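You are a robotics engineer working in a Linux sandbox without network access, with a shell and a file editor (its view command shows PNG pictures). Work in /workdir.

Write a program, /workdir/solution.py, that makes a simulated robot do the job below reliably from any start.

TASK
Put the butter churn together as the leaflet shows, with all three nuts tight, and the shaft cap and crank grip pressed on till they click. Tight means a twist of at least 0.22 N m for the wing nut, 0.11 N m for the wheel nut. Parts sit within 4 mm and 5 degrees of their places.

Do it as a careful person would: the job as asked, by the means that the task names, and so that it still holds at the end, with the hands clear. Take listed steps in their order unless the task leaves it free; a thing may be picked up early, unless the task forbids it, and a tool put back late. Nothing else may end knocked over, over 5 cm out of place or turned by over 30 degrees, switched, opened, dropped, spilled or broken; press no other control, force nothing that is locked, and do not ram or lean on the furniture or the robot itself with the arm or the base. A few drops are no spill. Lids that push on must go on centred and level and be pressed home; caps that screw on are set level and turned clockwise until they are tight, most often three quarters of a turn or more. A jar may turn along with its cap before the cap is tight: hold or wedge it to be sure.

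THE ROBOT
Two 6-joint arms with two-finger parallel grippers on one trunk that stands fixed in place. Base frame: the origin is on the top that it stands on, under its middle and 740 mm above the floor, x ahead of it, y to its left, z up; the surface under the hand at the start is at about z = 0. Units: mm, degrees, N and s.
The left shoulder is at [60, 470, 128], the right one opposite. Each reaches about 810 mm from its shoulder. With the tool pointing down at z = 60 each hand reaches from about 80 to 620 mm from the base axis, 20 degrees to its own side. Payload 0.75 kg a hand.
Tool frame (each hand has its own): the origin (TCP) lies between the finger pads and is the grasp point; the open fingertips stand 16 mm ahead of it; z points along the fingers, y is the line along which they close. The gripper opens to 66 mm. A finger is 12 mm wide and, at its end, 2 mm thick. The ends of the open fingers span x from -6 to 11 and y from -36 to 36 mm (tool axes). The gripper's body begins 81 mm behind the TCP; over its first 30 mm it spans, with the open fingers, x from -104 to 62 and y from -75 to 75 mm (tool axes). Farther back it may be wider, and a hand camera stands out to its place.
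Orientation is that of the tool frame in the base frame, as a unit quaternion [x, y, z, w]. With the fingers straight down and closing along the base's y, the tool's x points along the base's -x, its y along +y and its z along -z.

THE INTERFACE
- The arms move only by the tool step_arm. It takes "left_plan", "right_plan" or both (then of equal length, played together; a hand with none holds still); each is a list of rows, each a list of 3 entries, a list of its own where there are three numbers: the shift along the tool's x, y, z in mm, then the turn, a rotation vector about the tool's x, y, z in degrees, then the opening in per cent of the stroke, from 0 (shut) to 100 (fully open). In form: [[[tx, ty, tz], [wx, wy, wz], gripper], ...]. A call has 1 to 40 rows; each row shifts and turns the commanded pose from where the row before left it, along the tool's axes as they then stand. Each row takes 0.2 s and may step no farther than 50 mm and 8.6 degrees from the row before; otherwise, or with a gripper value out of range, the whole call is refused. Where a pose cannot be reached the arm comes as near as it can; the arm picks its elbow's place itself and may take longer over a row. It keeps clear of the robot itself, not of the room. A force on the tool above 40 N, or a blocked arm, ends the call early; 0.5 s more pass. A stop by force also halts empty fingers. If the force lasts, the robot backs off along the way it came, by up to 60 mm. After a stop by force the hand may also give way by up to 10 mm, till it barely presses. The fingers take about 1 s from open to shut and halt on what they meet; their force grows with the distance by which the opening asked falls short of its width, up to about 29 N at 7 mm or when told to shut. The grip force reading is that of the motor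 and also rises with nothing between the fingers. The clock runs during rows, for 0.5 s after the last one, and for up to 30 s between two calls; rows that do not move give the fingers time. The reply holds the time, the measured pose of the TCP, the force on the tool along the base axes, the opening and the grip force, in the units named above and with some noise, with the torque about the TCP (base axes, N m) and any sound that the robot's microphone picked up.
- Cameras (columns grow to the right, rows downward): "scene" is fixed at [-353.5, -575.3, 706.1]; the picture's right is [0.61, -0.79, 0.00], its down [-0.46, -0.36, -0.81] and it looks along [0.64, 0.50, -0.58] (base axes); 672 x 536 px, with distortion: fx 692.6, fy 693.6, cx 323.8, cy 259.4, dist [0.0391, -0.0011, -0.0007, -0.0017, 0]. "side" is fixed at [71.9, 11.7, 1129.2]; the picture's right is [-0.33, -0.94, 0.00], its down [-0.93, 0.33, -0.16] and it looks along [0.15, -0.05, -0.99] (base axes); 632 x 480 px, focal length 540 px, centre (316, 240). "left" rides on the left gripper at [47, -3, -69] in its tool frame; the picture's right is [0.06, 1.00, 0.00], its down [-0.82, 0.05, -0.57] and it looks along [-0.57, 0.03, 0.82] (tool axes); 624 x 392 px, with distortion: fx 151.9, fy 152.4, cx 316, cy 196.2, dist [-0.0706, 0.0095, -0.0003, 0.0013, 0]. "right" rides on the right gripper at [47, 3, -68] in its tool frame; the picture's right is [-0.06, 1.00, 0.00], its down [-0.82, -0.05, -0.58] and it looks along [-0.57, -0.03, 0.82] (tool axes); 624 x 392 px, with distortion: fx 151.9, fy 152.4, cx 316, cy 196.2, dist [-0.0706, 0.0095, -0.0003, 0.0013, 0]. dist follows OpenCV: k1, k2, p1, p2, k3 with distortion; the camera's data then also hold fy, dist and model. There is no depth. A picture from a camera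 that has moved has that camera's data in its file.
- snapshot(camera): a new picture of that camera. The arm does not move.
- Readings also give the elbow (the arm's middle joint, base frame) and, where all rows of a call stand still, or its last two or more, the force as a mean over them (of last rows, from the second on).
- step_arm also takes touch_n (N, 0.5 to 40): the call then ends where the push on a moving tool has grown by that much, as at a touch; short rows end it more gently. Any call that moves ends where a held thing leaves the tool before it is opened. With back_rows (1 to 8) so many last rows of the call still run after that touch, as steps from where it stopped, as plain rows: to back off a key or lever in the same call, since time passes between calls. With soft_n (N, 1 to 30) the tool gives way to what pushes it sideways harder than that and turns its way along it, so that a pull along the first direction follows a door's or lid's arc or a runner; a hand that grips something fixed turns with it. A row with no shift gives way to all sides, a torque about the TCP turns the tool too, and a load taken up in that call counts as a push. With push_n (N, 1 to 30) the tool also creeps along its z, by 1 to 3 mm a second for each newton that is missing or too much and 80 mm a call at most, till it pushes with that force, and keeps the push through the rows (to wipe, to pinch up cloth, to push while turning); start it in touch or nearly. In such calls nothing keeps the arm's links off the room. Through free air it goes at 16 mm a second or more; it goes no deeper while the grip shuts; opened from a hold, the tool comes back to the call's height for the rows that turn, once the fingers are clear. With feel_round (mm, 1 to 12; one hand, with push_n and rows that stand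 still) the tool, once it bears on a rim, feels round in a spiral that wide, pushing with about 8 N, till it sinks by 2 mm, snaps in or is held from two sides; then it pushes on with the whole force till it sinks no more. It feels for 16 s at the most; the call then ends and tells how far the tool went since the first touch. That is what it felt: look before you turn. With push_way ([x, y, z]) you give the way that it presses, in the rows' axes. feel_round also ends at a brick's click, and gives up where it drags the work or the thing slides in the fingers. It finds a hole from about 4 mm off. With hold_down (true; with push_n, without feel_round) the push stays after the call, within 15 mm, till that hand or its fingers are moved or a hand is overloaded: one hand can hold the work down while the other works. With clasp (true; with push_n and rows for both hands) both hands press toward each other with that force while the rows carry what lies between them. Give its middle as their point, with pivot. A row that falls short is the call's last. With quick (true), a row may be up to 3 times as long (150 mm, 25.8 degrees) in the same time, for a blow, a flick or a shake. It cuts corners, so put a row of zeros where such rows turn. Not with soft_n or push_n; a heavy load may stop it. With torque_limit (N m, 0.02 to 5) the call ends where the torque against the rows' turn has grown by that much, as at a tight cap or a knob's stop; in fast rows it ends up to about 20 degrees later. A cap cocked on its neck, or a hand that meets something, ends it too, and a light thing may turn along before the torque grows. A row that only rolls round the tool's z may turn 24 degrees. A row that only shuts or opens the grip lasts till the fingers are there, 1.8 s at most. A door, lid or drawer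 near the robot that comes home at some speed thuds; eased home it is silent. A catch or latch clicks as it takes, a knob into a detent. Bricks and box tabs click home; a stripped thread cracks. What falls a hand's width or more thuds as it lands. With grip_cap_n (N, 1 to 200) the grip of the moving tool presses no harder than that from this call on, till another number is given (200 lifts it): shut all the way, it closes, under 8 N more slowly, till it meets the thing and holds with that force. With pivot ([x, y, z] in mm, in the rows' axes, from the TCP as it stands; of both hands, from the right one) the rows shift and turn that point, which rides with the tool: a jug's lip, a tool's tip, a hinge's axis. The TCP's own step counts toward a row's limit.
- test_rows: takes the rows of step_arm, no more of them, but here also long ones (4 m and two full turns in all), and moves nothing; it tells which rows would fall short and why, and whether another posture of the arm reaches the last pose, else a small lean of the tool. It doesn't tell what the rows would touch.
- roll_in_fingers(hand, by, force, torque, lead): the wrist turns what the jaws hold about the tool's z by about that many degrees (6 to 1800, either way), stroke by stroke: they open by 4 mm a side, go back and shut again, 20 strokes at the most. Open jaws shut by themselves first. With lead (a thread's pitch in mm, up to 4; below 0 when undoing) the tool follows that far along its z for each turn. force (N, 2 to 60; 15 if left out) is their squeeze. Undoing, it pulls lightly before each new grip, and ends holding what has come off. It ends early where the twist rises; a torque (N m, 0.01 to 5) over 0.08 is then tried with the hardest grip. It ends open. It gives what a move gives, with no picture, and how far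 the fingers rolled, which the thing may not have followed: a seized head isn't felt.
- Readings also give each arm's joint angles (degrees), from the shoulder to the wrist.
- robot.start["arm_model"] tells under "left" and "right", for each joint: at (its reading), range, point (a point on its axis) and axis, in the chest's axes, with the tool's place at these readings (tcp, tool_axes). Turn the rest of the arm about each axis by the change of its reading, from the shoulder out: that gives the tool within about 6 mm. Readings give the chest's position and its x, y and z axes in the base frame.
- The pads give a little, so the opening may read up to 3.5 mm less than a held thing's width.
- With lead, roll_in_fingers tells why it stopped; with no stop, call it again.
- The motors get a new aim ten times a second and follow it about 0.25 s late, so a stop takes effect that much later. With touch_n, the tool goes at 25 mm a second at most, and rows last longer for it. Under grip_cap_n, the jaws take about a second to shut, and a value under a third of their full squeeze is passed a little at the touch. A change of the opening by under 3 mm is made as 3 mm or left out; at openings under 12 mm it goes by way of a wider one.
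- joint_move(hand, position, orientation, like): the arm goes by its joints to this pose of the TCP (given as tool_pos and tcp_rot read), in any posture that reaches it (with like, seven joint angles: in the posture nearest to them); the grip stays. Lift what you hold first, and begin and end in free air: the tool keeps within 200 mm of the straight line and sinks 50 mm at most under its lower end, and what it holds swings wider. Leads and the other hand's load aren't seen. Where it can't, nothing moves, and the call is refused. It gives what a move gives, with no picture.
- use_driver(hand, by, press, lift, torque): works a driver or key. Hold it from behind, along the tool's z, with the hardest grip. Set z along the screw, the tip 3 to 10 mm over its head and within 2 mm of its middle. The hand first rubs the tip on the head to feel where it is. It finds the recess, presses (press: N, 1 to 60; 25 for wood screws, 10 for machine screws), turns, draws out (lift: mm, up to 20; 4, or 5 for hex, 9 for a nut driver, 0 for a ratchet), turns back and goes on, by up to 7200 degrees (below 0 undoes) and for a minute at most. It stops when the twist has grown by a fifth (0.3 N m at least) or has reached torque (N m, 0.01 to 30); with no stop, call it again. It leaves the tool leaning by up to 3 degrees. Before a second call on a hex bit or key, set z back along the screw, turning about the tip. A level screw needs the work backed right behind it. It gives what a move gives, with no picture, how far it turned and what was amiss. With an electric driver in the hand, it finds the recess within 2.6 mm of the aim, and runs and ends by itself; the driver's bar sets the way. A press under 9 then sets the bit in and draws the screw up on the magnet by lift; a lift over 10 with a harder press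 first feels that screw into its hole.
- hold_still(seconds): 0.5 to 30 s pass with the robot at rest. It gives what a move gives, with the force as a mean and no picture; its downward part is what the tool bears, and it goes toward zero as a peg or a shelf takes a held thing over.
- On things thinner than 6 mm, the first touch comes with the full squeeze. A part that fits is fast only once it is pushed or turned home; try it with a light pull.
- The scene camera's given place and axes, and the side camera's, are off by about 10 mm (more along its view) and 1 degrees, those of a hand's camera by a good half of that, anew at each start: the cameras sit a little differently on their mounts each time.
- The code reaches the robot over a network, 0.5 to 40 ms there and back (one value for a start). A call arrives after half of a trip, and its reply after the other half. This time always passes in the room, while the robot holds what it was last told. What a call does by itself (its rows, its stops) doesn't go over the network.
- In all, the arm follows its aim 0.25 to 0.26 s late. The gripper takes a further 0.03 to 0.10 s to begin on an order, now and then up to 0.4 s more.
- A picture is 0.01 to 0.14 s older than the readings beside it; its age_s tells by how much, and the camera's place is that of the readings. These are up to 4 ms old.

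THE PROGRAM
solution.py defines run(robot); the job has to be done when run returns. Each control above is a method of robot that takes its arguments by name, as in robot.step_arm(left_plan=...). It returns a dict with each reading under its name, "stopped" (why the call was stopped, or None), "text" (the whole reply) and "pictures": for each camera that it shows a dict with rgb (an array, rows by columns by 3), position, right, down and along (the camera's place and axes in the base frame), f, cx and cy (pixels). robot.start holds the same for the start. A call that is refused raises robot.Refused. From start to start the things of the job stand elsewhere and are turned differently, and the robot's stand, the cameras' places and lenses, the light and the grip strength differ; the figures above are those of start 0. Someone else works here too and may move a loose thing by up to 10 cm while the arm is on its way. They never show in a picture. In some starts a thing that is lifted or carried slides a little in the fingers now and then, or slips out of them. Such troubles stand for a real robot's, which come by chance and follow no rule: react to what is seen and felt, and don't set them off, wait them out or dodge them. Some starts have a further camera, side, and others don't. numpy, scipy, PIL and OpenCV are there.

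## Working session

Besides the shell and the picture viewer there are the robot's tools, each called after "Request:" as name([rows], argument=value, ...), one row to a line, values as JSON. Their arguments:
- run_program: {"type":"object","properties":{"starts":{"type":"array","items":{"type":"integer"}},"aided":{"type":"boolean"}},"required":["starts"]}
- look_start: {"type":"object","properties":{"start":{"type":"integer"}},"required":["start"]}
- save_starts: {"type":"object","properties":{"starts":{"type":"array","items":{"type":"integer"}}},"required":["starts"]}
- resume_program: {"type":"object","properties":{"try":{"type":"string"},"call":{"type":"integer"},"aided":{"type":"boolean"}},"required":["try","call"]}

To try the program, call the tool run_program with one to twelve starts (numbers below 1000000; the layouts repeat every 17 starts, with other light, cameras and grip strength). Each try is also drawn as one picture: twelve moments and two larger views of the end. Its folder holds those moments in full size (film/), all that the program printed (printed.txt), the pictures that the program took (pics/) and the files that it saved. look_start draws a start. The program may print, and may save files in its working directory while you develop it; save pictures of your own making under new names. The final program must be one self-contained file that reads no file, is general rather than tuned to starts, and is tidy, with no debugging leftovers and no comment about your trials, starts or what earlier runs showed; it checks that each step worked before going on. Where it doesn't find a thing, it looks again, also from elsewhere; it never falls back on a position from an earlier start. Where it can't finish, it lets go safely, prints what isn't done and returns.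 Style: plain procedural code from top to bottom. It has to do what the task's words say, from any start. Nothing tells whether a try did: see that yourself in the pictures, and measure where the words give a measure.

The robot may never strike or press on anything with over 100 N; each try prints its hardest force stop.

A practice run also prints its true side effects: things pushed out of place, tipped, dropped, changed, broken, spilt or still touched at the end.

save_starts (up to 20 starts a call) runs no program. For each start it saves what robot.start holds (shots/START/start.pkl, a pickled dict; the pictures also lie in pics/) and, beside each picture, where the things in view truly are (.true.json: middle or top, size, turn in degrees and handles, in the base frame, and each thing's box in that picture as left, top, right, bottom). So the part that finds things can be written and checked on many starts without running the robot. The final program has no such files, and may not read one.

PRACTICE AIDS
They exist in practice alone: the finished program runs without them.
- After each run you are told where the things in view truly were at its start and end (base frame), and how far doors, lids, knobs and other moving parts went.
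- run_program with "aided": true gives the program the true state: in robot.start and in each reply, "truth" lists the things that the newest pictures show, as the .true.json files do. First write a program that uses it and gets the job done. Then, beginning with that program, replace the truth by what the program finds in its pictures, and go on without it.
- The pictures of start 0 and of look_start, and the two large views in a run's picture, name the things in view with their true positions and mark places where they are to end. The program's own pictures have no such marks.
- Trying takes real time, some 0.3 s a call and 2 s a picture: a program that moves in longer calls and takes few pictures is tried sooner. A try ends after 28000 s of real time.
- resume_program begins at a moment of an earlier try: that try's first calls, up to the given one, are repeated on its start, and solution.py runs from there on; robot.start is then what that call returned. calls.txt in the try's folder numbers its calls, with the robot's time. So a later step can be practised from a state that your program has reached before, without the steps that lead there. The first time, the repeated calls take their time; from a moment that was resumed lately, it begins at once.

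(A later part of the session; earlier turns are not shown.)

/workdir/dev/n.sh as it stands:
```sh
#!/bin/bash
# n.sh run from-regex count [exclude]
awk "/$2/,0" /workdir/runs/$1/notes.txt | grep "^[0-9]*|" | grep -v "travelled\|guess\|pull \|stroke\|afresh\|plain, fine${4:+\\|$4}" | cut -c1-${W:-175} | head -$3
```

```bash
cd /workdir; echo 40; dev/n.sh 040_start40 "===== 7" 62 "hover\|churn\|shaft \["; dev/n.sh 040_start40 "===== 9" 14 "hover\|churn\|shaft \["
```

```text
40
308|98 ===== 7 the lid clock 590 cpu 47
313|100 examine lid 2 [ 302.05 -159.81    0.  ] [0. 0. 1.] -89.26 0.76 <at(304,-165) z0.0 y-90.0 t0>
323|102 at grasp [ 2.14 -0.68 -1.11] 0.69 opening 20.9 24
325|103 hold lid [-0.39  0.69 -0.12] [-2.99 -0.31 -5.25] 0.72
329|104 hold lid [-0.01  0.05 -0.11] [-0.3  -0.06  0.04] 0.64
330|104 gauge [ 0.12 -0.    0.  ] miss [ 0.02 -0.19  1.47] <rel(-0,4) z178.0 y-95.0 t0>
331|104 entered [-0.42 -0.41 -4.93] [0.1 0.  2. ]
333|105 hold lid [ 0.05 -0.01 -0.07] [ 0.01  0.08 -0.04] 0.65
335|105 down [ 2.33 -9.81 22.63] [-1.9  3.1 20.3]
344|108 seated? lid home [ 2.39 -0.88  0.34] 0.14 high [ 3.01 -0.13 17.92] 0.28 tilt 6.6 <rel(-4,13) z128.0 y-88.0 t7>
344|108 TROUBLE the lid does not sit in its place
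356|114 seated? lid home [ 2.66 -0.7   0.33] 0.17 high [ 2.12  0.15 11.48] 0.24 tilt 5.4 <rel(-1,14) z128.0 y-87.0 t3>
356|114 TROUBLE the lid does not sit in its place
366|119 examine lid 2 [278.74  72.08 136.48] [ 0.09 -0.    1.  ] -86.83 0.62 <rel(-1,14) z128.0 y-87.0 t3>
375|121 at grasp [-0.37 -1.51  3.22] 0.48 opening 22.4 24
377|122 hold lid [-1.97  1.85  0.17] [-2.75 -1.16 -0.03] 0.53
377|122 TROUBLE the lid has to be put on anew
379|123 hold lid [0.06 0.2  0.13] [-0.81  0.57 -0.11] 0.53
379|123 put back lid [280. 360.   0.]
381|124 hold lid [-1.1   1.43 -0.15] [-1.54 -3.58 -1.9 ] 0.54
381|124 TROUBLE the lid has slid in the fingers
382|125 hold lid [-0.69 -0.65 -0.01] [ 0.37 -1.64  0.37] 0.58
382|125 put back lid [300. 380.   0.]
384|126 hold lid [-0.26 -0.46  0.04] [ 0.66 -0.54  0.45] 0.58
386|126 set down [-1.6  -1.44  2.7 ] [-1.4  0.  15.3]
390|127 rests [297.74 379.22   0.  ] 0.75 <at(303,377) z0.0 y19.0 t0>
400|132 examine lid 2 [298.   379.16   0.  ] [0. 0. 1.] 20.18 0.72 <at(303,377) z0.0 y19.0 t0>
407|134 at grasp [ 0.55 -0.62  0.62] 0.69 opening 22.4 24
409|135 hold lid [-0.08  0.88 -0.04] [ 0.78 -0.65 -0.25] 0.67
413|136 hold lid [-0.14 -0.12 -0.01] [-0.36  0.47  0.27] 0.63
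416|136 gauge [-0.16 -1.03  0.  ] miss [ 0.18 -0.21 -0.15] <rel(3,2) z179.0 y-95.0 t0>
417|136 entered [-0.26 -1.48 -8.12] [ 3.6 -6.2  0.9]
419|137 hold lid [-0.01 -0.08  0.  ] [-0.24  0.07  0.06] 0.61
421|137 down [-4.44 -4.95 22.21] [-2.5 -0.1 18. ]
430|140 seated? lid home [ 0.02  1.03 -0.11] 0.16 high [ 2.24 -0.64  3.  ] 0.23 tilt 2.1 <rel(1,13) z125.0 y-103.0 t0>
430|140 TROUBLE the lid does not sit in its place
442|146 seated? lid home [ 3.14 -1.27  1.12] 0.22 high [ 2.15 -0.43  3.43] 0.25 tilt 1.0 <rel(1,13) z125.0 y-103.0 t0>
442|146 [cp s8 call 442 clock 822 real 587]
442|146 ===== 8 the wing nut clock 822 cpu 60
447|148 examine wing nut 2 [ 337.74 -321.42    7.79] [ 0.64 -0.77  0.  ] 39.5 0.56 <at(97,69) z0.0 y-164.0 t90; at(340,-335) z0.0 y39.0 t90>
447|148 shift wing nut right -39 0 [ 337.74 -321.42    7.79] -> [140.   -60.     0.65] [-0.07  0.04  1.  ]
456|150 at grasp [-0.05 -0.86 -1.15] 0.70 opening 34.8 36
458|151 hold wing nut [0.3  0.05 0.02] [-0.44  0.29  0.72] 0.7
460|152 hold wing nut [ 0.15  0.13 -0.1 ] [-0.36  0.89  1.  ] 0.65
462|152 set down [-0.02 -2.29  0.05] [ 0.6 -0.6  5.1]
466|153 rests [138.94 -63.59   0.  ] 0.65 <at(97,69) z0.0 y-164.0 t90; at(139,-66) z0.0 y-119.0 t0>
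470|155 examine wing nut 2 [138.78 -63.02   0.  ] [0. 0. 1.] -118.11 0.62 <at(97,69) z0.0 y-164.0 t90; at(139,-66) z0.0 y-119.0 t0>
477|157 at grasp [ 0.2  -1.18 -0.18] 0.64 opening 15.0 15.6
479|158 hold wing nut [-0.59 -0.31  0.01] [ 0.23 -0.83 -0.05] 0.6
483|159 hold wing nut [-0.22 -0.    0.02] [ 0.36 -0.11  0.42] 0.59
489|159 gauge [ 0.07 -0.41  0.  ] miss [ 0.46 -0.31  2.78] <at(97,69) z0.0 y-164.0 t90; rel(73,-1) z160.0 y30.0 t1>
490|159 entered [ 0.35 -0.01 -4.4 ] [1.6 5.  5.4]
490|159 down [ 0.35 -0.01  7.6 ] [1.6 5.  5.4]
559|171 seated? wing nut home [ 0.94 -0.82  0.96] 0.50 high [ 0.51 -0.27  1.21] 0.50 tilt 0.7 <at(97,69) z0.0 y-164.0 t90; rel(71,0) z140.0 y-46.0 t0>
559|171 [cp s9 call 559 clock 1103 real 756]
559|171 ===== 9 the wing nut clock 1103 cpu 70
563|173 examine wing nut 2 [98.51 61.85  7.8 ] [-0.3   0.95 -0.  ] -162.71 0.61 <at(97,69) z0.0 y-164.0 t90; rel(71,0) z140.0 y-46.0 t0>
563|173 shift wing nut left -39 -7 [98.51 61.85  7.8 ] -> [100.    80.     0.66] [ 0.07 -0.05  1.  ]
574|175 at grasp [-1.54  5.75 -0.37] 0.61 opening 8.8 36
576|175 TROUBLE the fingers have not got hold of the wing nut
587|180 examine wing nut 2 [92.33 64.92  7.85] [-0.42  0.91 -0.01] -155.29 0.10 <at(81,58) z-6.0 y-145.0 t90; rel(71,0) z140.0 y-46.0 t0>
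605|188 examine wing nut 2 [86.01 51.69  7.95] [-0.58  0.82 -0.03] -144.17 0.54 <at(81,58) z-6.0 y-145.0 t90; rel(71,0) z140.0 y-46.0 t0>
559|171 ===== 9 the wing nut clock 1103 cpu 70
563|173 examine wing nut 2 [98.51 61.85  7.8 ] [-0.3   0.95 -0.  ] -162.71 0.61 <at(97,69) z0.0 y-164.0 t90; rel(71,0) z140.0 y-46.0 t0>
563|173 shift wing nut left -39 -7 [98.51 61.85  7.8 ] -> [100.    80.     0.66] [ 0.07 -0.05  1.  ]
574|175 at grasp [-1.54  5.75 -0.37] 0.61 opening 8.8 36
576|175 TROUBLE the fingers have not got hold of the wing nut
587|180 examine wing nut 2 [92.33 64.92  7.85] [-0.42  0.91 -0.01] -155.29 0.10 <at(81,58) z-6.0 y-145.0 t90; rel(71,0) z140.0 y-46.0 t0>
605|188 examine wing nut 2 [86.01 51.69  7.95] [-0.58  0.82 -0.03] -144.17 0.54 <at(81,58) z-6.0 y-145.0 t90; rel(71,0) z140.0 y-46.0 t0>
605|188 TROUBLE the wing nut cannot be taken
615|193 examine wing nut 2 [85.96 51.72  7.94] [-0.58  0.81 -0.03] -143.68 0.55 <at(81,58) z-6.0 y-145.0 t90; rel(71,0) z140.0 y-46.0 t0>
615|193 TROUBLE the wing nut cannot be taken
625|198 examine wing nut 2 [86.12 51.74  7.95] [-0.59  0.8  -0.03] -142.92 0.53 <at(81,58) z-6.0 y-145.0 t90; rel(71,0) z140.0 y-46.0 t0>
625|198 TROUBLE the wing nut cannot be taken
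635|203 examine wing nut 2 [86.08 51.63  7.95] [-0.6   0.8  -0.03] -142.54 0.54 <at(81,58) z-6.0 y-145.0 t90; rel(71,0) z140.0 y-46.0 t0>
635|203 TROUBLE the wing nut cannot be taken
```

```bash
cd /workdir; ls; wc -l src/*; cat build.sh; cat dev/m30.py; cat dev/ed.py; cat dev/n.sh
```

```text
build.sh
dev
old
pics
runs
shots
solution.py
src
start0
tab.py
   215 src/a_core.py
   107 src/b_calib.py
   249 src/c_motion.py
   169 src/d_shapes.py
   148 src/e_fit.py
   117 src/f_hands.py
   327 src/g_handle.py
   196 src/h_seat.py
   152 src/i_screw.py
   111 src/j_survey.py
   262 src/k_find.py
   138 src/l_base.py
   180 src/m_steps.py
  2371 total
#!/bin/bash
# ./build.sh            -> final;  ./build.sh dev/main.py [run tag] -> dev build (optionally with an embedded checkpoint)
cd /workdir
if [ -z "$1" ]; then cat src/*.py > solution.py; else
cat src/[a-y]_*.py dev/log.py $1 > solution.py
if [ -n "$2" ]; then python3 - "$2" "$3" >> solution.py <<'P'
import sys,zlib,base64,pickle,glob
f=glob.glob('/workdir/runs/%s*/cp_%s.pkl'%(sys.argv[1],sys.argv[2]))[0]; b=open(f,'rb').read()
print('\nSTATE=%r'%base64.b64encode(zlib.compress(b)))
print('resume',f.split('/')[-2],'call',pickle.loads(b)[0],file=sys.stderr)
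P
else echo "STATE=None" >> solution.py; fi; fi
python3 -c "import ast;ast.parse(open('/workdir/solution.py').read())"
STOP=globals().get('STOP',99)
def run(robot):
    first=0
    if STATE: restore(robot); first=world.step
    else: set_up(Spy(robot)); make_parts()
    try:
        for k,(name,*job) in list(enumerate(steps()))[first:STOP]:
            world.step=k
            if k>first: checkpoint('s%d'%k)
            note('=====',k,name,'clock %.0f cpu %.0f'%(world.reply['clock'],_time.process_time()))
            if k==0: job[0](); note([(p.name,p.p,p.found) for p in world.parts])
            else: keep_trying(*job)
        world.step=k+1; checkpoint('s%d'%(k+1))
        for arm in world.arms: park(arm)
        print('DONE clock %.0f cpu %.0f real %.0f'%(world.reply['clock'],_time.process_time(),_time.time()-T0))
    except Exception as e:
        note(traceback.format_exc()); print('FAILED',k,name,repr(e)[:200])
    finally: dump()
def sub(f,a,b):
    f='/workdir/src/'+f+'.py'; s=open(f).read(); assert s.count(a)==1,(f,s.count(a),a); open(f,'w').write(s.replace(a,b))
def setdef(f,name,text):
    "replace a top-level def"
    import re
    f='/workdir/src/'+f+'.py'; s=open(f).read()
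    m=re.search(r'^def %s\(.*?(?=^\S|\Z)'%name,s,re.S|re.M) ; assert m,(f,name)
    m2=re.compile(r'^def %s\(.*?\n(?=\n\n\S|\n*\Z)'%name,re.S|re.M).search(s); assert m2
    open(f,'w').write(s[:m2.start()]+(text.strip('\n')+'\n' if text else '')+(s[m2.end():] if text else s[m2.end():].lstrip('\n')))
#!/bin/bash
# n.sh run from-regex count [exclude]
awk "/$2/,0" /workdir/runs/$1/notes.txt | grep "^[0-9]*|" | grep -v "travelled\|guess\|pull \|stroke\|afresh\|plain, fine${4:+\\|$4}" | cut -c1-${W:-175} | head -$3
```

```bash
cd /workdir; cat src/a_core.py src/c_motion.py
```

```text
"""Assembles the butter churn in the order of its leaflet, with the two hand cameras as the only eyes."""
import re
from types import SimpleNamespace as Record

import cv2
import numpy as np
from scipy import ndimage
from scipy.optimize import least_squares, linear_sum_assignment
from scipy.spatial.transform import Rotation

HANDS = ("left", "right")
UP = np.array([0.0, 0.0, 1.0])
DEG = np.pi / 180
world = Record()


class Trouble(Exception):
    """A step did not go as it should."""


# ---------------------------------------------------------------- geometry

def rot(vector):
    """Rotation matrix of a rotation vector in degrees."""
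    return cv2.Rodrigues(np.array(vector, float) * DEG)[0]


def rot_x(a):
    c, s = np.cos(a * DEG), np.sin(a * DEG)
    return np.array([[1, 0, 0], [0, c, -s], [0, s, c]])


def rot_y(a):
    c, s = np.cos(a * DEG), np.sin(a * DEG)
    return np.array([[c, 0, s], [0, 1, 0], [-s, 0, c]])


def rot_z(a):
    c, s = np.cos(a * DEG), np.sin(a * DEG)
    return np.array([[c, -s, 0], [s, c, 0], [0, 0, 1]])


def rot_vector(matrix):
    return Rotation.from_matrix(matrix).as_rotvec() / DEG


def norm(v):
    return np.linalg.norm(v, axis=-1)


def bearing(v):
    return np.arctan2(v[1], v[0]) / DEG


def wrap(angle, period=360):
    return (angle + period / 2) % period - period / 2


def polar(radius, angle, z=0.0):
    return np.array([radius * np.cos(angle * DEG), radius * np.sin(angle * DEG), z])


def at_height(p, z):
    return np.array([p[0], p[1], z], float)


def facing(yaw, pitch=0.0):
    """Tool axes with the fingers down, the camera looking toward yaw, and the fingers swung that way by pitch."""
    return rot_z(yaw) @ rot_y(180 - pitch)


# ---------------------------------------------------------------- the arms

UPPER_ARM = np.array([59.55, 0.0, 300.0])
FOREARM, WRIST = 300.0, 199.8
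PAD = 3.5  # the middle of the finger pads lies this far along the tool's x
FLANGE = rot_y(90)
JOINT_LOW = np.array([-168, -70, -74, -120, 14, -165])
JOINT_HIGH = np.array([168, 66, 80, 120, 121, 165])


def forward(q):
    """TCP, tool axes and elbow, from the shoulder, at six joint angles."""
    upper = rot_z(q[0]) @ rot_y(q[1])
    fore = upper @ rot_y(q[2])
    tool = fore @ rot_x(q[3]) @ rot_y(q[4]) @ rot_x(q[5]) @ FLANGE
    elbow = upper @ UPPER_ARM
    return elbow + FOREARM * fore[:, 0] + WRIST * tool[:, 2], tool, elbow


def inverse(p, axes):
    """Joint angles for a TCP given from the shoulder; the elbow is straight where it is out of reach."""
    w = p - WRIST * axes[:, 2]
    d, a, bend = norm(w), norm(UPPER_ARM), np.arctan2(UPPER_ARM[0], UPPER_ARM[2]) / DEG
    at_shoulder = np.arccos(np.clip((a * a + d * d - FOREARM ** 2) / (2 * a * d), -1, 1)) / DEG
    at_elbow = np.arccos(np.clip((a * a + FOREARM ** 2 - d * d) / (2 * a * FOREARM), -1, 1)) / DEG
    q = [bearing(w), np.arctan2(norm(w[:2]), w[2]) / DEG - at_shoulder - bend, 90 - at_elbow + bend]
    m = (rot_z(q[0]) @ rot_y(q[1] + q[2])).T @ axes @ FLANGE.T
    wrist = [np.arctan2(m[1, 0], -m[2, 0]), np.arccos(np.clip(m[0, 0], -1, 1)), np.arctan2(m[0, 1], m[0, 2])]
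    return np.r_[q, np.array(wrist) / DEG]


def true_pose(arm, q, errors=None):
    """Where the tool really is. errors: joint zeros, shift and tilt of the shoulder, turn and shift of the camera."""
    e = arm.errors if errors is None else errors
    p, axes, _ = forward(q + e[:6])
    tilt = rot([e[9], e[10], 0])
    return arm.shoulder + e[6:9] + tilt @ p, tilt @ axes


def joints_for(arm, p, axes):
    """The joint readings at which the tool really has this pose."""
    e = arm.errors
    tilt = rot([e[9], e[10], 0])
    return inverse(tilt.T @ (p - arm.shoulder - e[6:9]), tilt.T @ axes) - e[:6]


def take_readings(reply):
    world.reply = reply
    world.clicks += bool(re.search(r"heard:.*(snap|click)", reply["text"]))
    for arm in world.arms:
        arm.read = np.array(reply[arm.name + "_tool_pos"]) - arm.shoulder
        arm.q = inverse(arm.read, Rotation.from_quat(reply[arm.name + "_tcp_rot"]).as_matrix())
        arm.p, arm.axes = true_pose(arm, arm.q)
        arm.opening = reply[arm.name + "_opening"]
        arm.force = np.array(reply[arm.name + "_contact_force"])


def set_up(robot):
    world.robot, world.arms, world.clicks = robot, [], 0
    start = robot.start
    for name in HANDS:
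        shoulder = np.array(start["chest position"]) + start["arm_model"][name]["point"][1]
        world.arms.append(Record(name=name, shoulder=shoulder, errors=np.zeros(17), grip=66.0, held=None,
                                 aim_known=False, settled=(np.zeros(6), np.zeros(6))))
    take_readings(start)
    for arm in world.arms:
        arm.aim = arm.q.copy()
        camera, axes = start["pictures"][arm.name], forward(arm.q)[1]
        arm.mount_axes = axes.T @ picture_axes(camera)
        arm.mount = axes.T @ (np.array(camera["position"]) - arm.shoulder - arm.read)


# ---------------------------------------------------------------- cameras

def picture_axes(camera):
    u, _, v = np.linalg.svd(np.array([camera["right"], camera["down"], camera["along"]], float).T)
    return u @ v


def place_camera(view, errors=None):
    """Camera position and axes of a view under its arm's calibration."""
    arm = view.arm
    e = arm.errors if errors is None else errors
    view.p, view.axes = true_pose(arm, view.q, e)
    view.eye = view.p + view.axes @ (arm.mount + e[14:17])
    view.frame = view.axes @ rot(e[11:14]) @ arm.mount_axes


def make_view(arm, camera):
    axes = picture_axes(camera) @ arm.mount_axes.T
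    q = inverse(np.array(camera["position"]) - axes @ arm.mount - arm.shoulder, axes)
    matrix = np.array([[camera["f"], 0, camera["cx"]], [0, camera.get("fy", camera["f"]), camera["cy"]], [0, 0, 1]])
    view = Record(arm=arm, q=q, rgb=camera["rgb"], matrix=matrix, dist=np.array(camera.get("dist", [0] * 5), float),
                  opening=arm.opening)
    place_camera(view)
    return view


def look(arm):
    return make_view(arm, world.robot.snapshot(camera=arm.name)["pictures"][arm.name])


def project(view, points):
    """Pixels of points; those beside or behind the camera come out far off the picture."""
    c = (points - view.eye) @ view.frame
    depth = np.maximum(c[..., 2], 0.28 * norm(c[..., :2]) + 1e-6)
    x, y = c[..., 0] / depth, c[..., 1] / depth
    k1, k2, p1, p2, k3 = view.dist
    r = x * x + y * y
    u = view.matrix[0, 0] * (x * k + 2 * p1 * x * y + p2 * (r + 2 * x * x)) + view.matrix[0, 2]
    v = view.matrix[1, 1] * (y * k + p1 * (r + 2 * y * y) + 2 * p2 * x * y) + view.matrix[1, 2]
    return np.stack([u, v], -1)


def camera_rays(view, pixels):
    flat = cv2.undistortPointsIter(np.array(pixels, float).reshape(-1, 1, 2), view.matrix, view.dist, None, None,
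                                   (cv2.TERM_CRITERIA_COUNT, 40, 0)).reshape(-1, 2)
    return np.c_[flat, np.ones(len(flat))]


def on_level(view, rays, z=0.0):
    """Where rays of the camera meet the level z."""
    d = rays @ view.frame.T
    return view.eye + d * ((z - view.eye[2]) / d[:, 2:])


def sample(image, pixels, outside=0):
    """An image's values at an array of pixels."""
    flat = pixels.reshape(-1, 2).astype(np.float32)
    grid = np.zeros((-(-len(flat) // 512) * 512, 2), np.float32)
    grid[:len(flat)] = flat
    values = cv2.remap(image, grid.reshape(-1, 512, 2), None, cv2.INTER_LINEAR, borderValue=(outside,) * 4)
    return values.reshape(len(grid), -1)[:len(flat)].reshape(pixels.shape[:-1] + image.shape[2:])


def blur(image, sigma):
    return cv2.GaussianBlur(image, (0, 0), sigma)


def masked_blur(image, mask, sigma):
    return blur(image * mask, sigma) / (blur(mask, sigma) + 1e-4)


# ---------------------------------------------------------------- keeping clear

def rod(a, b, radius, spacing=None):
    """Balls (x, y, z, radius) along a line."""
    a, b = np.array(a, float), np.array(b, float)
    steps = int(norm(b - a) / (spacing or max(radius, 6))) + 2
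    return np.c_[np.linspace(a, b, steps), np.full(steps, radius)]


def hoop(radius, z, thickness, centre=(0, 0)):
    """Balls round a level circle."""
    a = np.linspace(0, 2 * np.pi, int(2 * np.pi * radius / max(1.3 * thickness, 7)) + 3)[:-1]
    return np.c_[centre[0] + radius * np.cos(a), centre[1] + radius * np.sin(a), 0 * a + z, 0 * a + thickness]


def moved(balls, p, axes):
    return np.c_[balls[:, :3] @ axes.T + p, balls[:, 3]]


TRUNK = np.vstack([rod((-10, 0, 60), (-175, 0, 570), 34), hoop(30, 20, 28, (-10, 0)), hoop(20, 65, 28, (-10, 0))])


def arm_balls(arm):
    elbow = arm.shoulder + forward(arm.q)[2]
    wrist = arm.p - WRIST * arm.axes[:, 2]
    hand = np.vstack([rod((-70, 0, -115), (25, 0, -105), 50), rod((0, -45, -95), (0, 45, -95), 42),
                      rod((0, -30, 0), (0, 30, 0), 20), rod((0, -35, -45), (0, 35, -45), 32)])
    return np.vstack([rod(arm.shoulder, elbow, 50), rod(elbow, wrist, 45), rod(wrist, wrist + 90 * arm.axes[:, 2], 45),
                      moved(hand, arm.p, arm.axes)])


def fixtures():
    balls = [TRUNK, world.leaflet_balls]
    for arm in world.arms:
        foot = arm.shoulder[:2]
        balls += [hoop(85, -5, 25, foot), hoop(40, 45, 40, foot), rod((*foot, 80), (*foot, 140), 60)]
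    return np.vstack(balls)


def things(but=None):
    """The fixtures and all parts that lie about or are fitted, as balls."""
    skipped = [getattr(but, "stands_for", but)] + [arm.held for arm in world.arms]
    return np.vstack([fixtures()] + [moved(part.shape.balls, part.p, part.axes) for part in world.parts
                                     if part.found and not any(part is other for other in skipped)])


def obstacles(arm):
    """Everything that this arm must not touch, as balls."""
    return np.vstack([things()] + [arm_balls(other) for other in world.arms if other is not arm])


def box_gap(points, low, high):
    d = np.maximum(np.array(low) - points, points - np.array(high))
    return norm(np.maximum(d, 0)) + np.minimum(d.max(1), 0)


def line_gap(points, a, b):
    t = np.clip((points - a) @ (b - a) / ((b - a) @ (b - a)), 0, 1)
    return norm(points - a - t[:, None] * (b - a))


def hand_gap(local, opening):
    """Distance of points, given in tool axes, from the hand."""
    x, y, z = local.T
    back = np.clip(16 - z, 0, 97)
    sides = np.c_[(abs(x - PAD) - 5 - 0.25 * back), np.maximum(opening / 2 - abs(y), 0.92 * (abs(y) - opening / 2 - 3 - 0.42 * back)),
                  np.maximum(z - 16, -81 - z)]
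    fingers = norm(np.maximum(sides, 0)) + np.minimum(sides.max(1), 0)
    return np.minimum.reduce([fingers, box_gap(local, (-35, -75, -115), (35, 75, -81)),
                              box_gap(local, (-106, -40, -160), (35, 40, -81)),
                              box_gap(local, (30, -16, -110), (66, 16, -52)),
                              box_gap(local, (-45, -45, -235), (45, 45, -110))])


def clearance(arm, q, balls, opening=None, load=None):
    """The least distance of arm, hand and load (balls in tool axes) from the obstacles; of the hand's body from the table."""
    p, axes = true_pose(arm, q)
    elbow, wrist = arm.shoulder + forward(q)[2], p - WRIST * axes[:, 2]
    tall = balls[(balls[:, 2] > 150) & (norm(balls[:, :2] - arm.shoulder[:2]) > 100)]
    links = np.minimum(line_gap(tall[:, :3], arm.shoulder, elbow) - 50, line_gap(tall[:, :3], elbow, wrist) - 42) - tall[:, 3]
    near = balls[norm(balls[:, :3] - (p + wrist) / 2) < 300]
    local = (near[:, :3] - p) @ axes
    corners = np.array([[35, 75, -81], [35, -75, -81], [-35, 75, -81], [-35, -75, -81], [-106, 40, -81], [-106, -40, -81],
                        [66, 16, -52], [66, -16, -52]])
    gaps = [links, hand_gap(local, arm.grip if opening is None else opening) - near[:, 3], corners @ axes[2] + p[2]]
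    if load is not None:
        gaps.append((norm(local[:, None] - load[:, :3]) - near[:, 3:] - load[:, 3]).ravel())
    return np.concatenate(gaps).min()


def within_reach(arm, p, axes, stretch=596, spare=0):
    q = joints_for(arm, p, axes)
    return (230 - 10 * spare < norm(p - WRIST * axes[:, 2] - arm.shoulder) < stretch
            and (q > JOINT_LOW - spare).all() and (q < JOINT_HIGH + spare).all())


def load_balls(arm):
    return None if arm.held is None else moved(arm.held.shape.balls, arm.held.in_hand, arm.held.in_hand_axes)


# ---------------------------------------------------------------- moving

STIFFNESS = np.array([43, 265, 227, 10, 37, 10.4]) * DEG
SLACK = np.array([0.25, 0.45, 0.45, 0.25, 0.2, 0.3])
CRUISE = 45  # the least height of hand and load on their way


def sag(q):
    """How far the joints hang from their aims under the arm's weight."""
    p, axes, elbow = forward(q)
    out = polar(1, q[0])
    return np.array([0, 0.0019 * (p - 100 * axes[:, 2]) @ out, 0.0016 * (p - 100 * axes[:, 2] - elbow) @ out, 0, 0, 0])


def percent(opening):
    return float(np.clip(opening / 0.66, 0, 100))


def rows_through(arm, aims, step=40.0):
    """Rows that take the arm's aim through these joint angles."""
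    rows, last = [], arm.aim
    p0, axes0, _ = forward(last)
    for aim in aims:
        p1, axes1, _ = forward(aim)
        count = max(norm(p1 - p0) / step, norm(rot_vector(axes0.T @ axes1)) / 7.5, abs(aim - last).max() / 9)
        count = max(int(np.ceil(count * 1.1 - 0.1)), 1)
        for q in np.linspace(last, aim, count + 1)[1:]:
            p1, axes1, _ = forward(q)
            rows.append([(axes0.T @ (p1 - p0)).tolist(), rot_vector(axes0.T @ axes1).tolist(), percent(arm.grip)])
            p0, axes0 = p1, axes1
        last = aim
    return rows


def drive(arm, aims, step=40.0, still=0, **options):
    """Takes the arm's aim through these joint angles; gives the reason if it was stopped."""
    rows = rows_through(arm, aims, step) + [[[0, 0, 0], [0, 0, 0], percent(arm.grip)]] * still
    for first in range(0, len(rows), 40):
        take_readings(world.robot.step_arm(**{arm.name + "_plan": rows[first:first + 40]}, **options))
        if world.reply["stopped"]:
            arm.aim, arm.aim_known = arm.q.copy(), False
            note('STOPPED', arm.name, world.reply["stopped"], arm.p, arm.force)
            check_hold(arm)
            return world.reply["stopped"]
    if len(aims):
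        arm.aim = np.array(aims[-1])
    check_hold(arm)
    return None


def check_hold(arm):
    """Notices when the held part has left the fingers."""
    part = arm.held
    if part and arm.grip == 0 and (arm.opening < 0.5 * part.width - 2 or re.search("left the|leaves|slip", world.reply["stopped"] or "")):
        note('SLIP', part.name, arm.opening, arm.p)
        part.p = at_height(arm.p + arm.axes @ part.in_hand, 0)
        arm.held, part.found = None, False
        raise Trouble("the %s has slipped out of the fingers" % part.name)


def reset_aim(arm):
    """Makes the arm's aim known again, if it stands in free air; a stop leaves it known only roughly."""
    aim = arm.q - sag(arm.q)
    p, axes, _ = forward(aim)
    try:
        take_readings(world.robot.joint_move(hand=arm.name, position=(p + arm.shoulder).tolist(),
                                             orientation=Rotation.from_matrix(axes).as_quat().tolist(),
                                             like=world.reply[arm.name + "_joint angles"]))
    except world.robot.Refused as refusal:
        note('REFUSED', refusal)
        return
    arm.aim, arm.aim_known = aim, not world.reply["stopped"]


def set_fingers(arm, opening, **options):
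    arm.grip = opening
    return drive(arm, [], still=2, **options)


def line_of(arm, p0, axes0, p1, axes1, spacing=15.0):
    """Joint angles along a straight line of the tool."""
    turn = rot_vector(axes0.T @ axes1)
    count = int(max(norm(p1 - p0) / spacing, norm(turn) / 7)) + 1
    return [joints_for(arm, p0 + t * (p1 - p0), axes0 @ rot(t * turn)) for t in np.linspace(0, 1, count + 1)[1:]]


def follow(arm, path, step=40.0, still=1, **options):
    """Moves the arm through these joint angles, with its sag and its joints' friction allowed for."""
    aims, last = [], arm.q
    for q in path:
        aims.append(q - sag(q) + SLACK * np.clip((q - last) / 0.15, -1, 1))
        last = q
    return drive(arm, aims, step, still, **options)


def raised(arm, q, z):
    """The way from a pose straight up to height z, drawn in toward the shoulder where the reach ends."""
    p, axes = true_pose(arm, q)
    path = []
    for level in np.linspace(p[2], z, int(max(z - p[2], 0) / 35) + 2)[1:] if z > p[2] + 1 else ():
        wrist = at_height(p, level) - WRIST * axes[:, 2] - arm.shoulder
        room = np.sqrt(max(592 ** 2 - wrist[2] ** 2, 1))
        path.append(joints_for(arm, at_height(p, level) - polar(max(norm(wrist[:2]) - room, 0), bearing(wrist)), axes))
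    return path


def route(arm, start, goal, margin=14):
    """The lowest clear way between two sets of joint angles, or None."""
    balls, load = obstacles(arm), load_balls(arm)
    ends = [(true_pose(arm, q)[0], clearance(arm, q, balls, load=load)) for q in (start, goal)]
    lowest = min(p[2] for p, _ in ends)

    def clear(q):
        p, axes = true_pose(arm, q)
        need = min([margin] + [min(gap - 2.5 + 0.3 * norm(p - end), max(gap, 0) - 2.5 + 0.1 * norm(p - end))
                               for end, gap in ends])
        bottom = p[2] - 22 if load is None else min(p[2] - 22, (load[:, :3] @ axes[2] - load[:, 3]).min() + p[2])
        return (clearance(arm, q, balls, load=load) > need and (q > JOINT_LOW - 4).all() and (q < JOINT_HIGH + 4).all()
                and (bottom > min(CRUISE, 18 + 0.3 * min(norm((p - end)[:2]) for end, _ in ends)) or min(norm((p - end)[:2]) for end, _ in ends) < 8))

    for drawn_in in (False, True):
        for z in (0, *np.arange(lowest + 30, 400, 35)):
            corners = [start] + raised(arm, start, z)
            down = raised(arm, goal, z)[::-1] + [goal]
            if drawn_in:
                tucked = inverse(polar(270, 0, max(z, 200) - arm.shoulder[2]), facing(0))
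                corners += [np.r_[corners[-1][0], tucked[1:5], corners[-1][5]], np.r_[down[0][0], tucked[1:5], down[0][5]]]
            corners += down
            path = []
            for a, b in zip(corners, corners[1:]):
                count = int(max(norm(forward(a)[0] - forward(b)[0]) / 34, abs(a - b).max() / 6)) + 1
                path += list(np.linspace(a, b, count + 1)[1:])
            if all(clear(q) for q in path[::2]) and all(clear(q) for q in path[1::2]):
                return path
    return None


def travel(arm, p, axes):
    """Goes to a pose round the obstacles."""
    goal = joints_for(arm, p, axes)
    path = route(arm, arm.q, goal) or route(arm, arm.q, goal, margin=7)
    if path is None:
        raise Trouble("no clear way for the %s arm" % arm.name)
    stopped = follow(arm, path, 45)
    note('travelled', arm.name, arm.q - goal)
    if stopped:
        raise Trouble(stopped)
```

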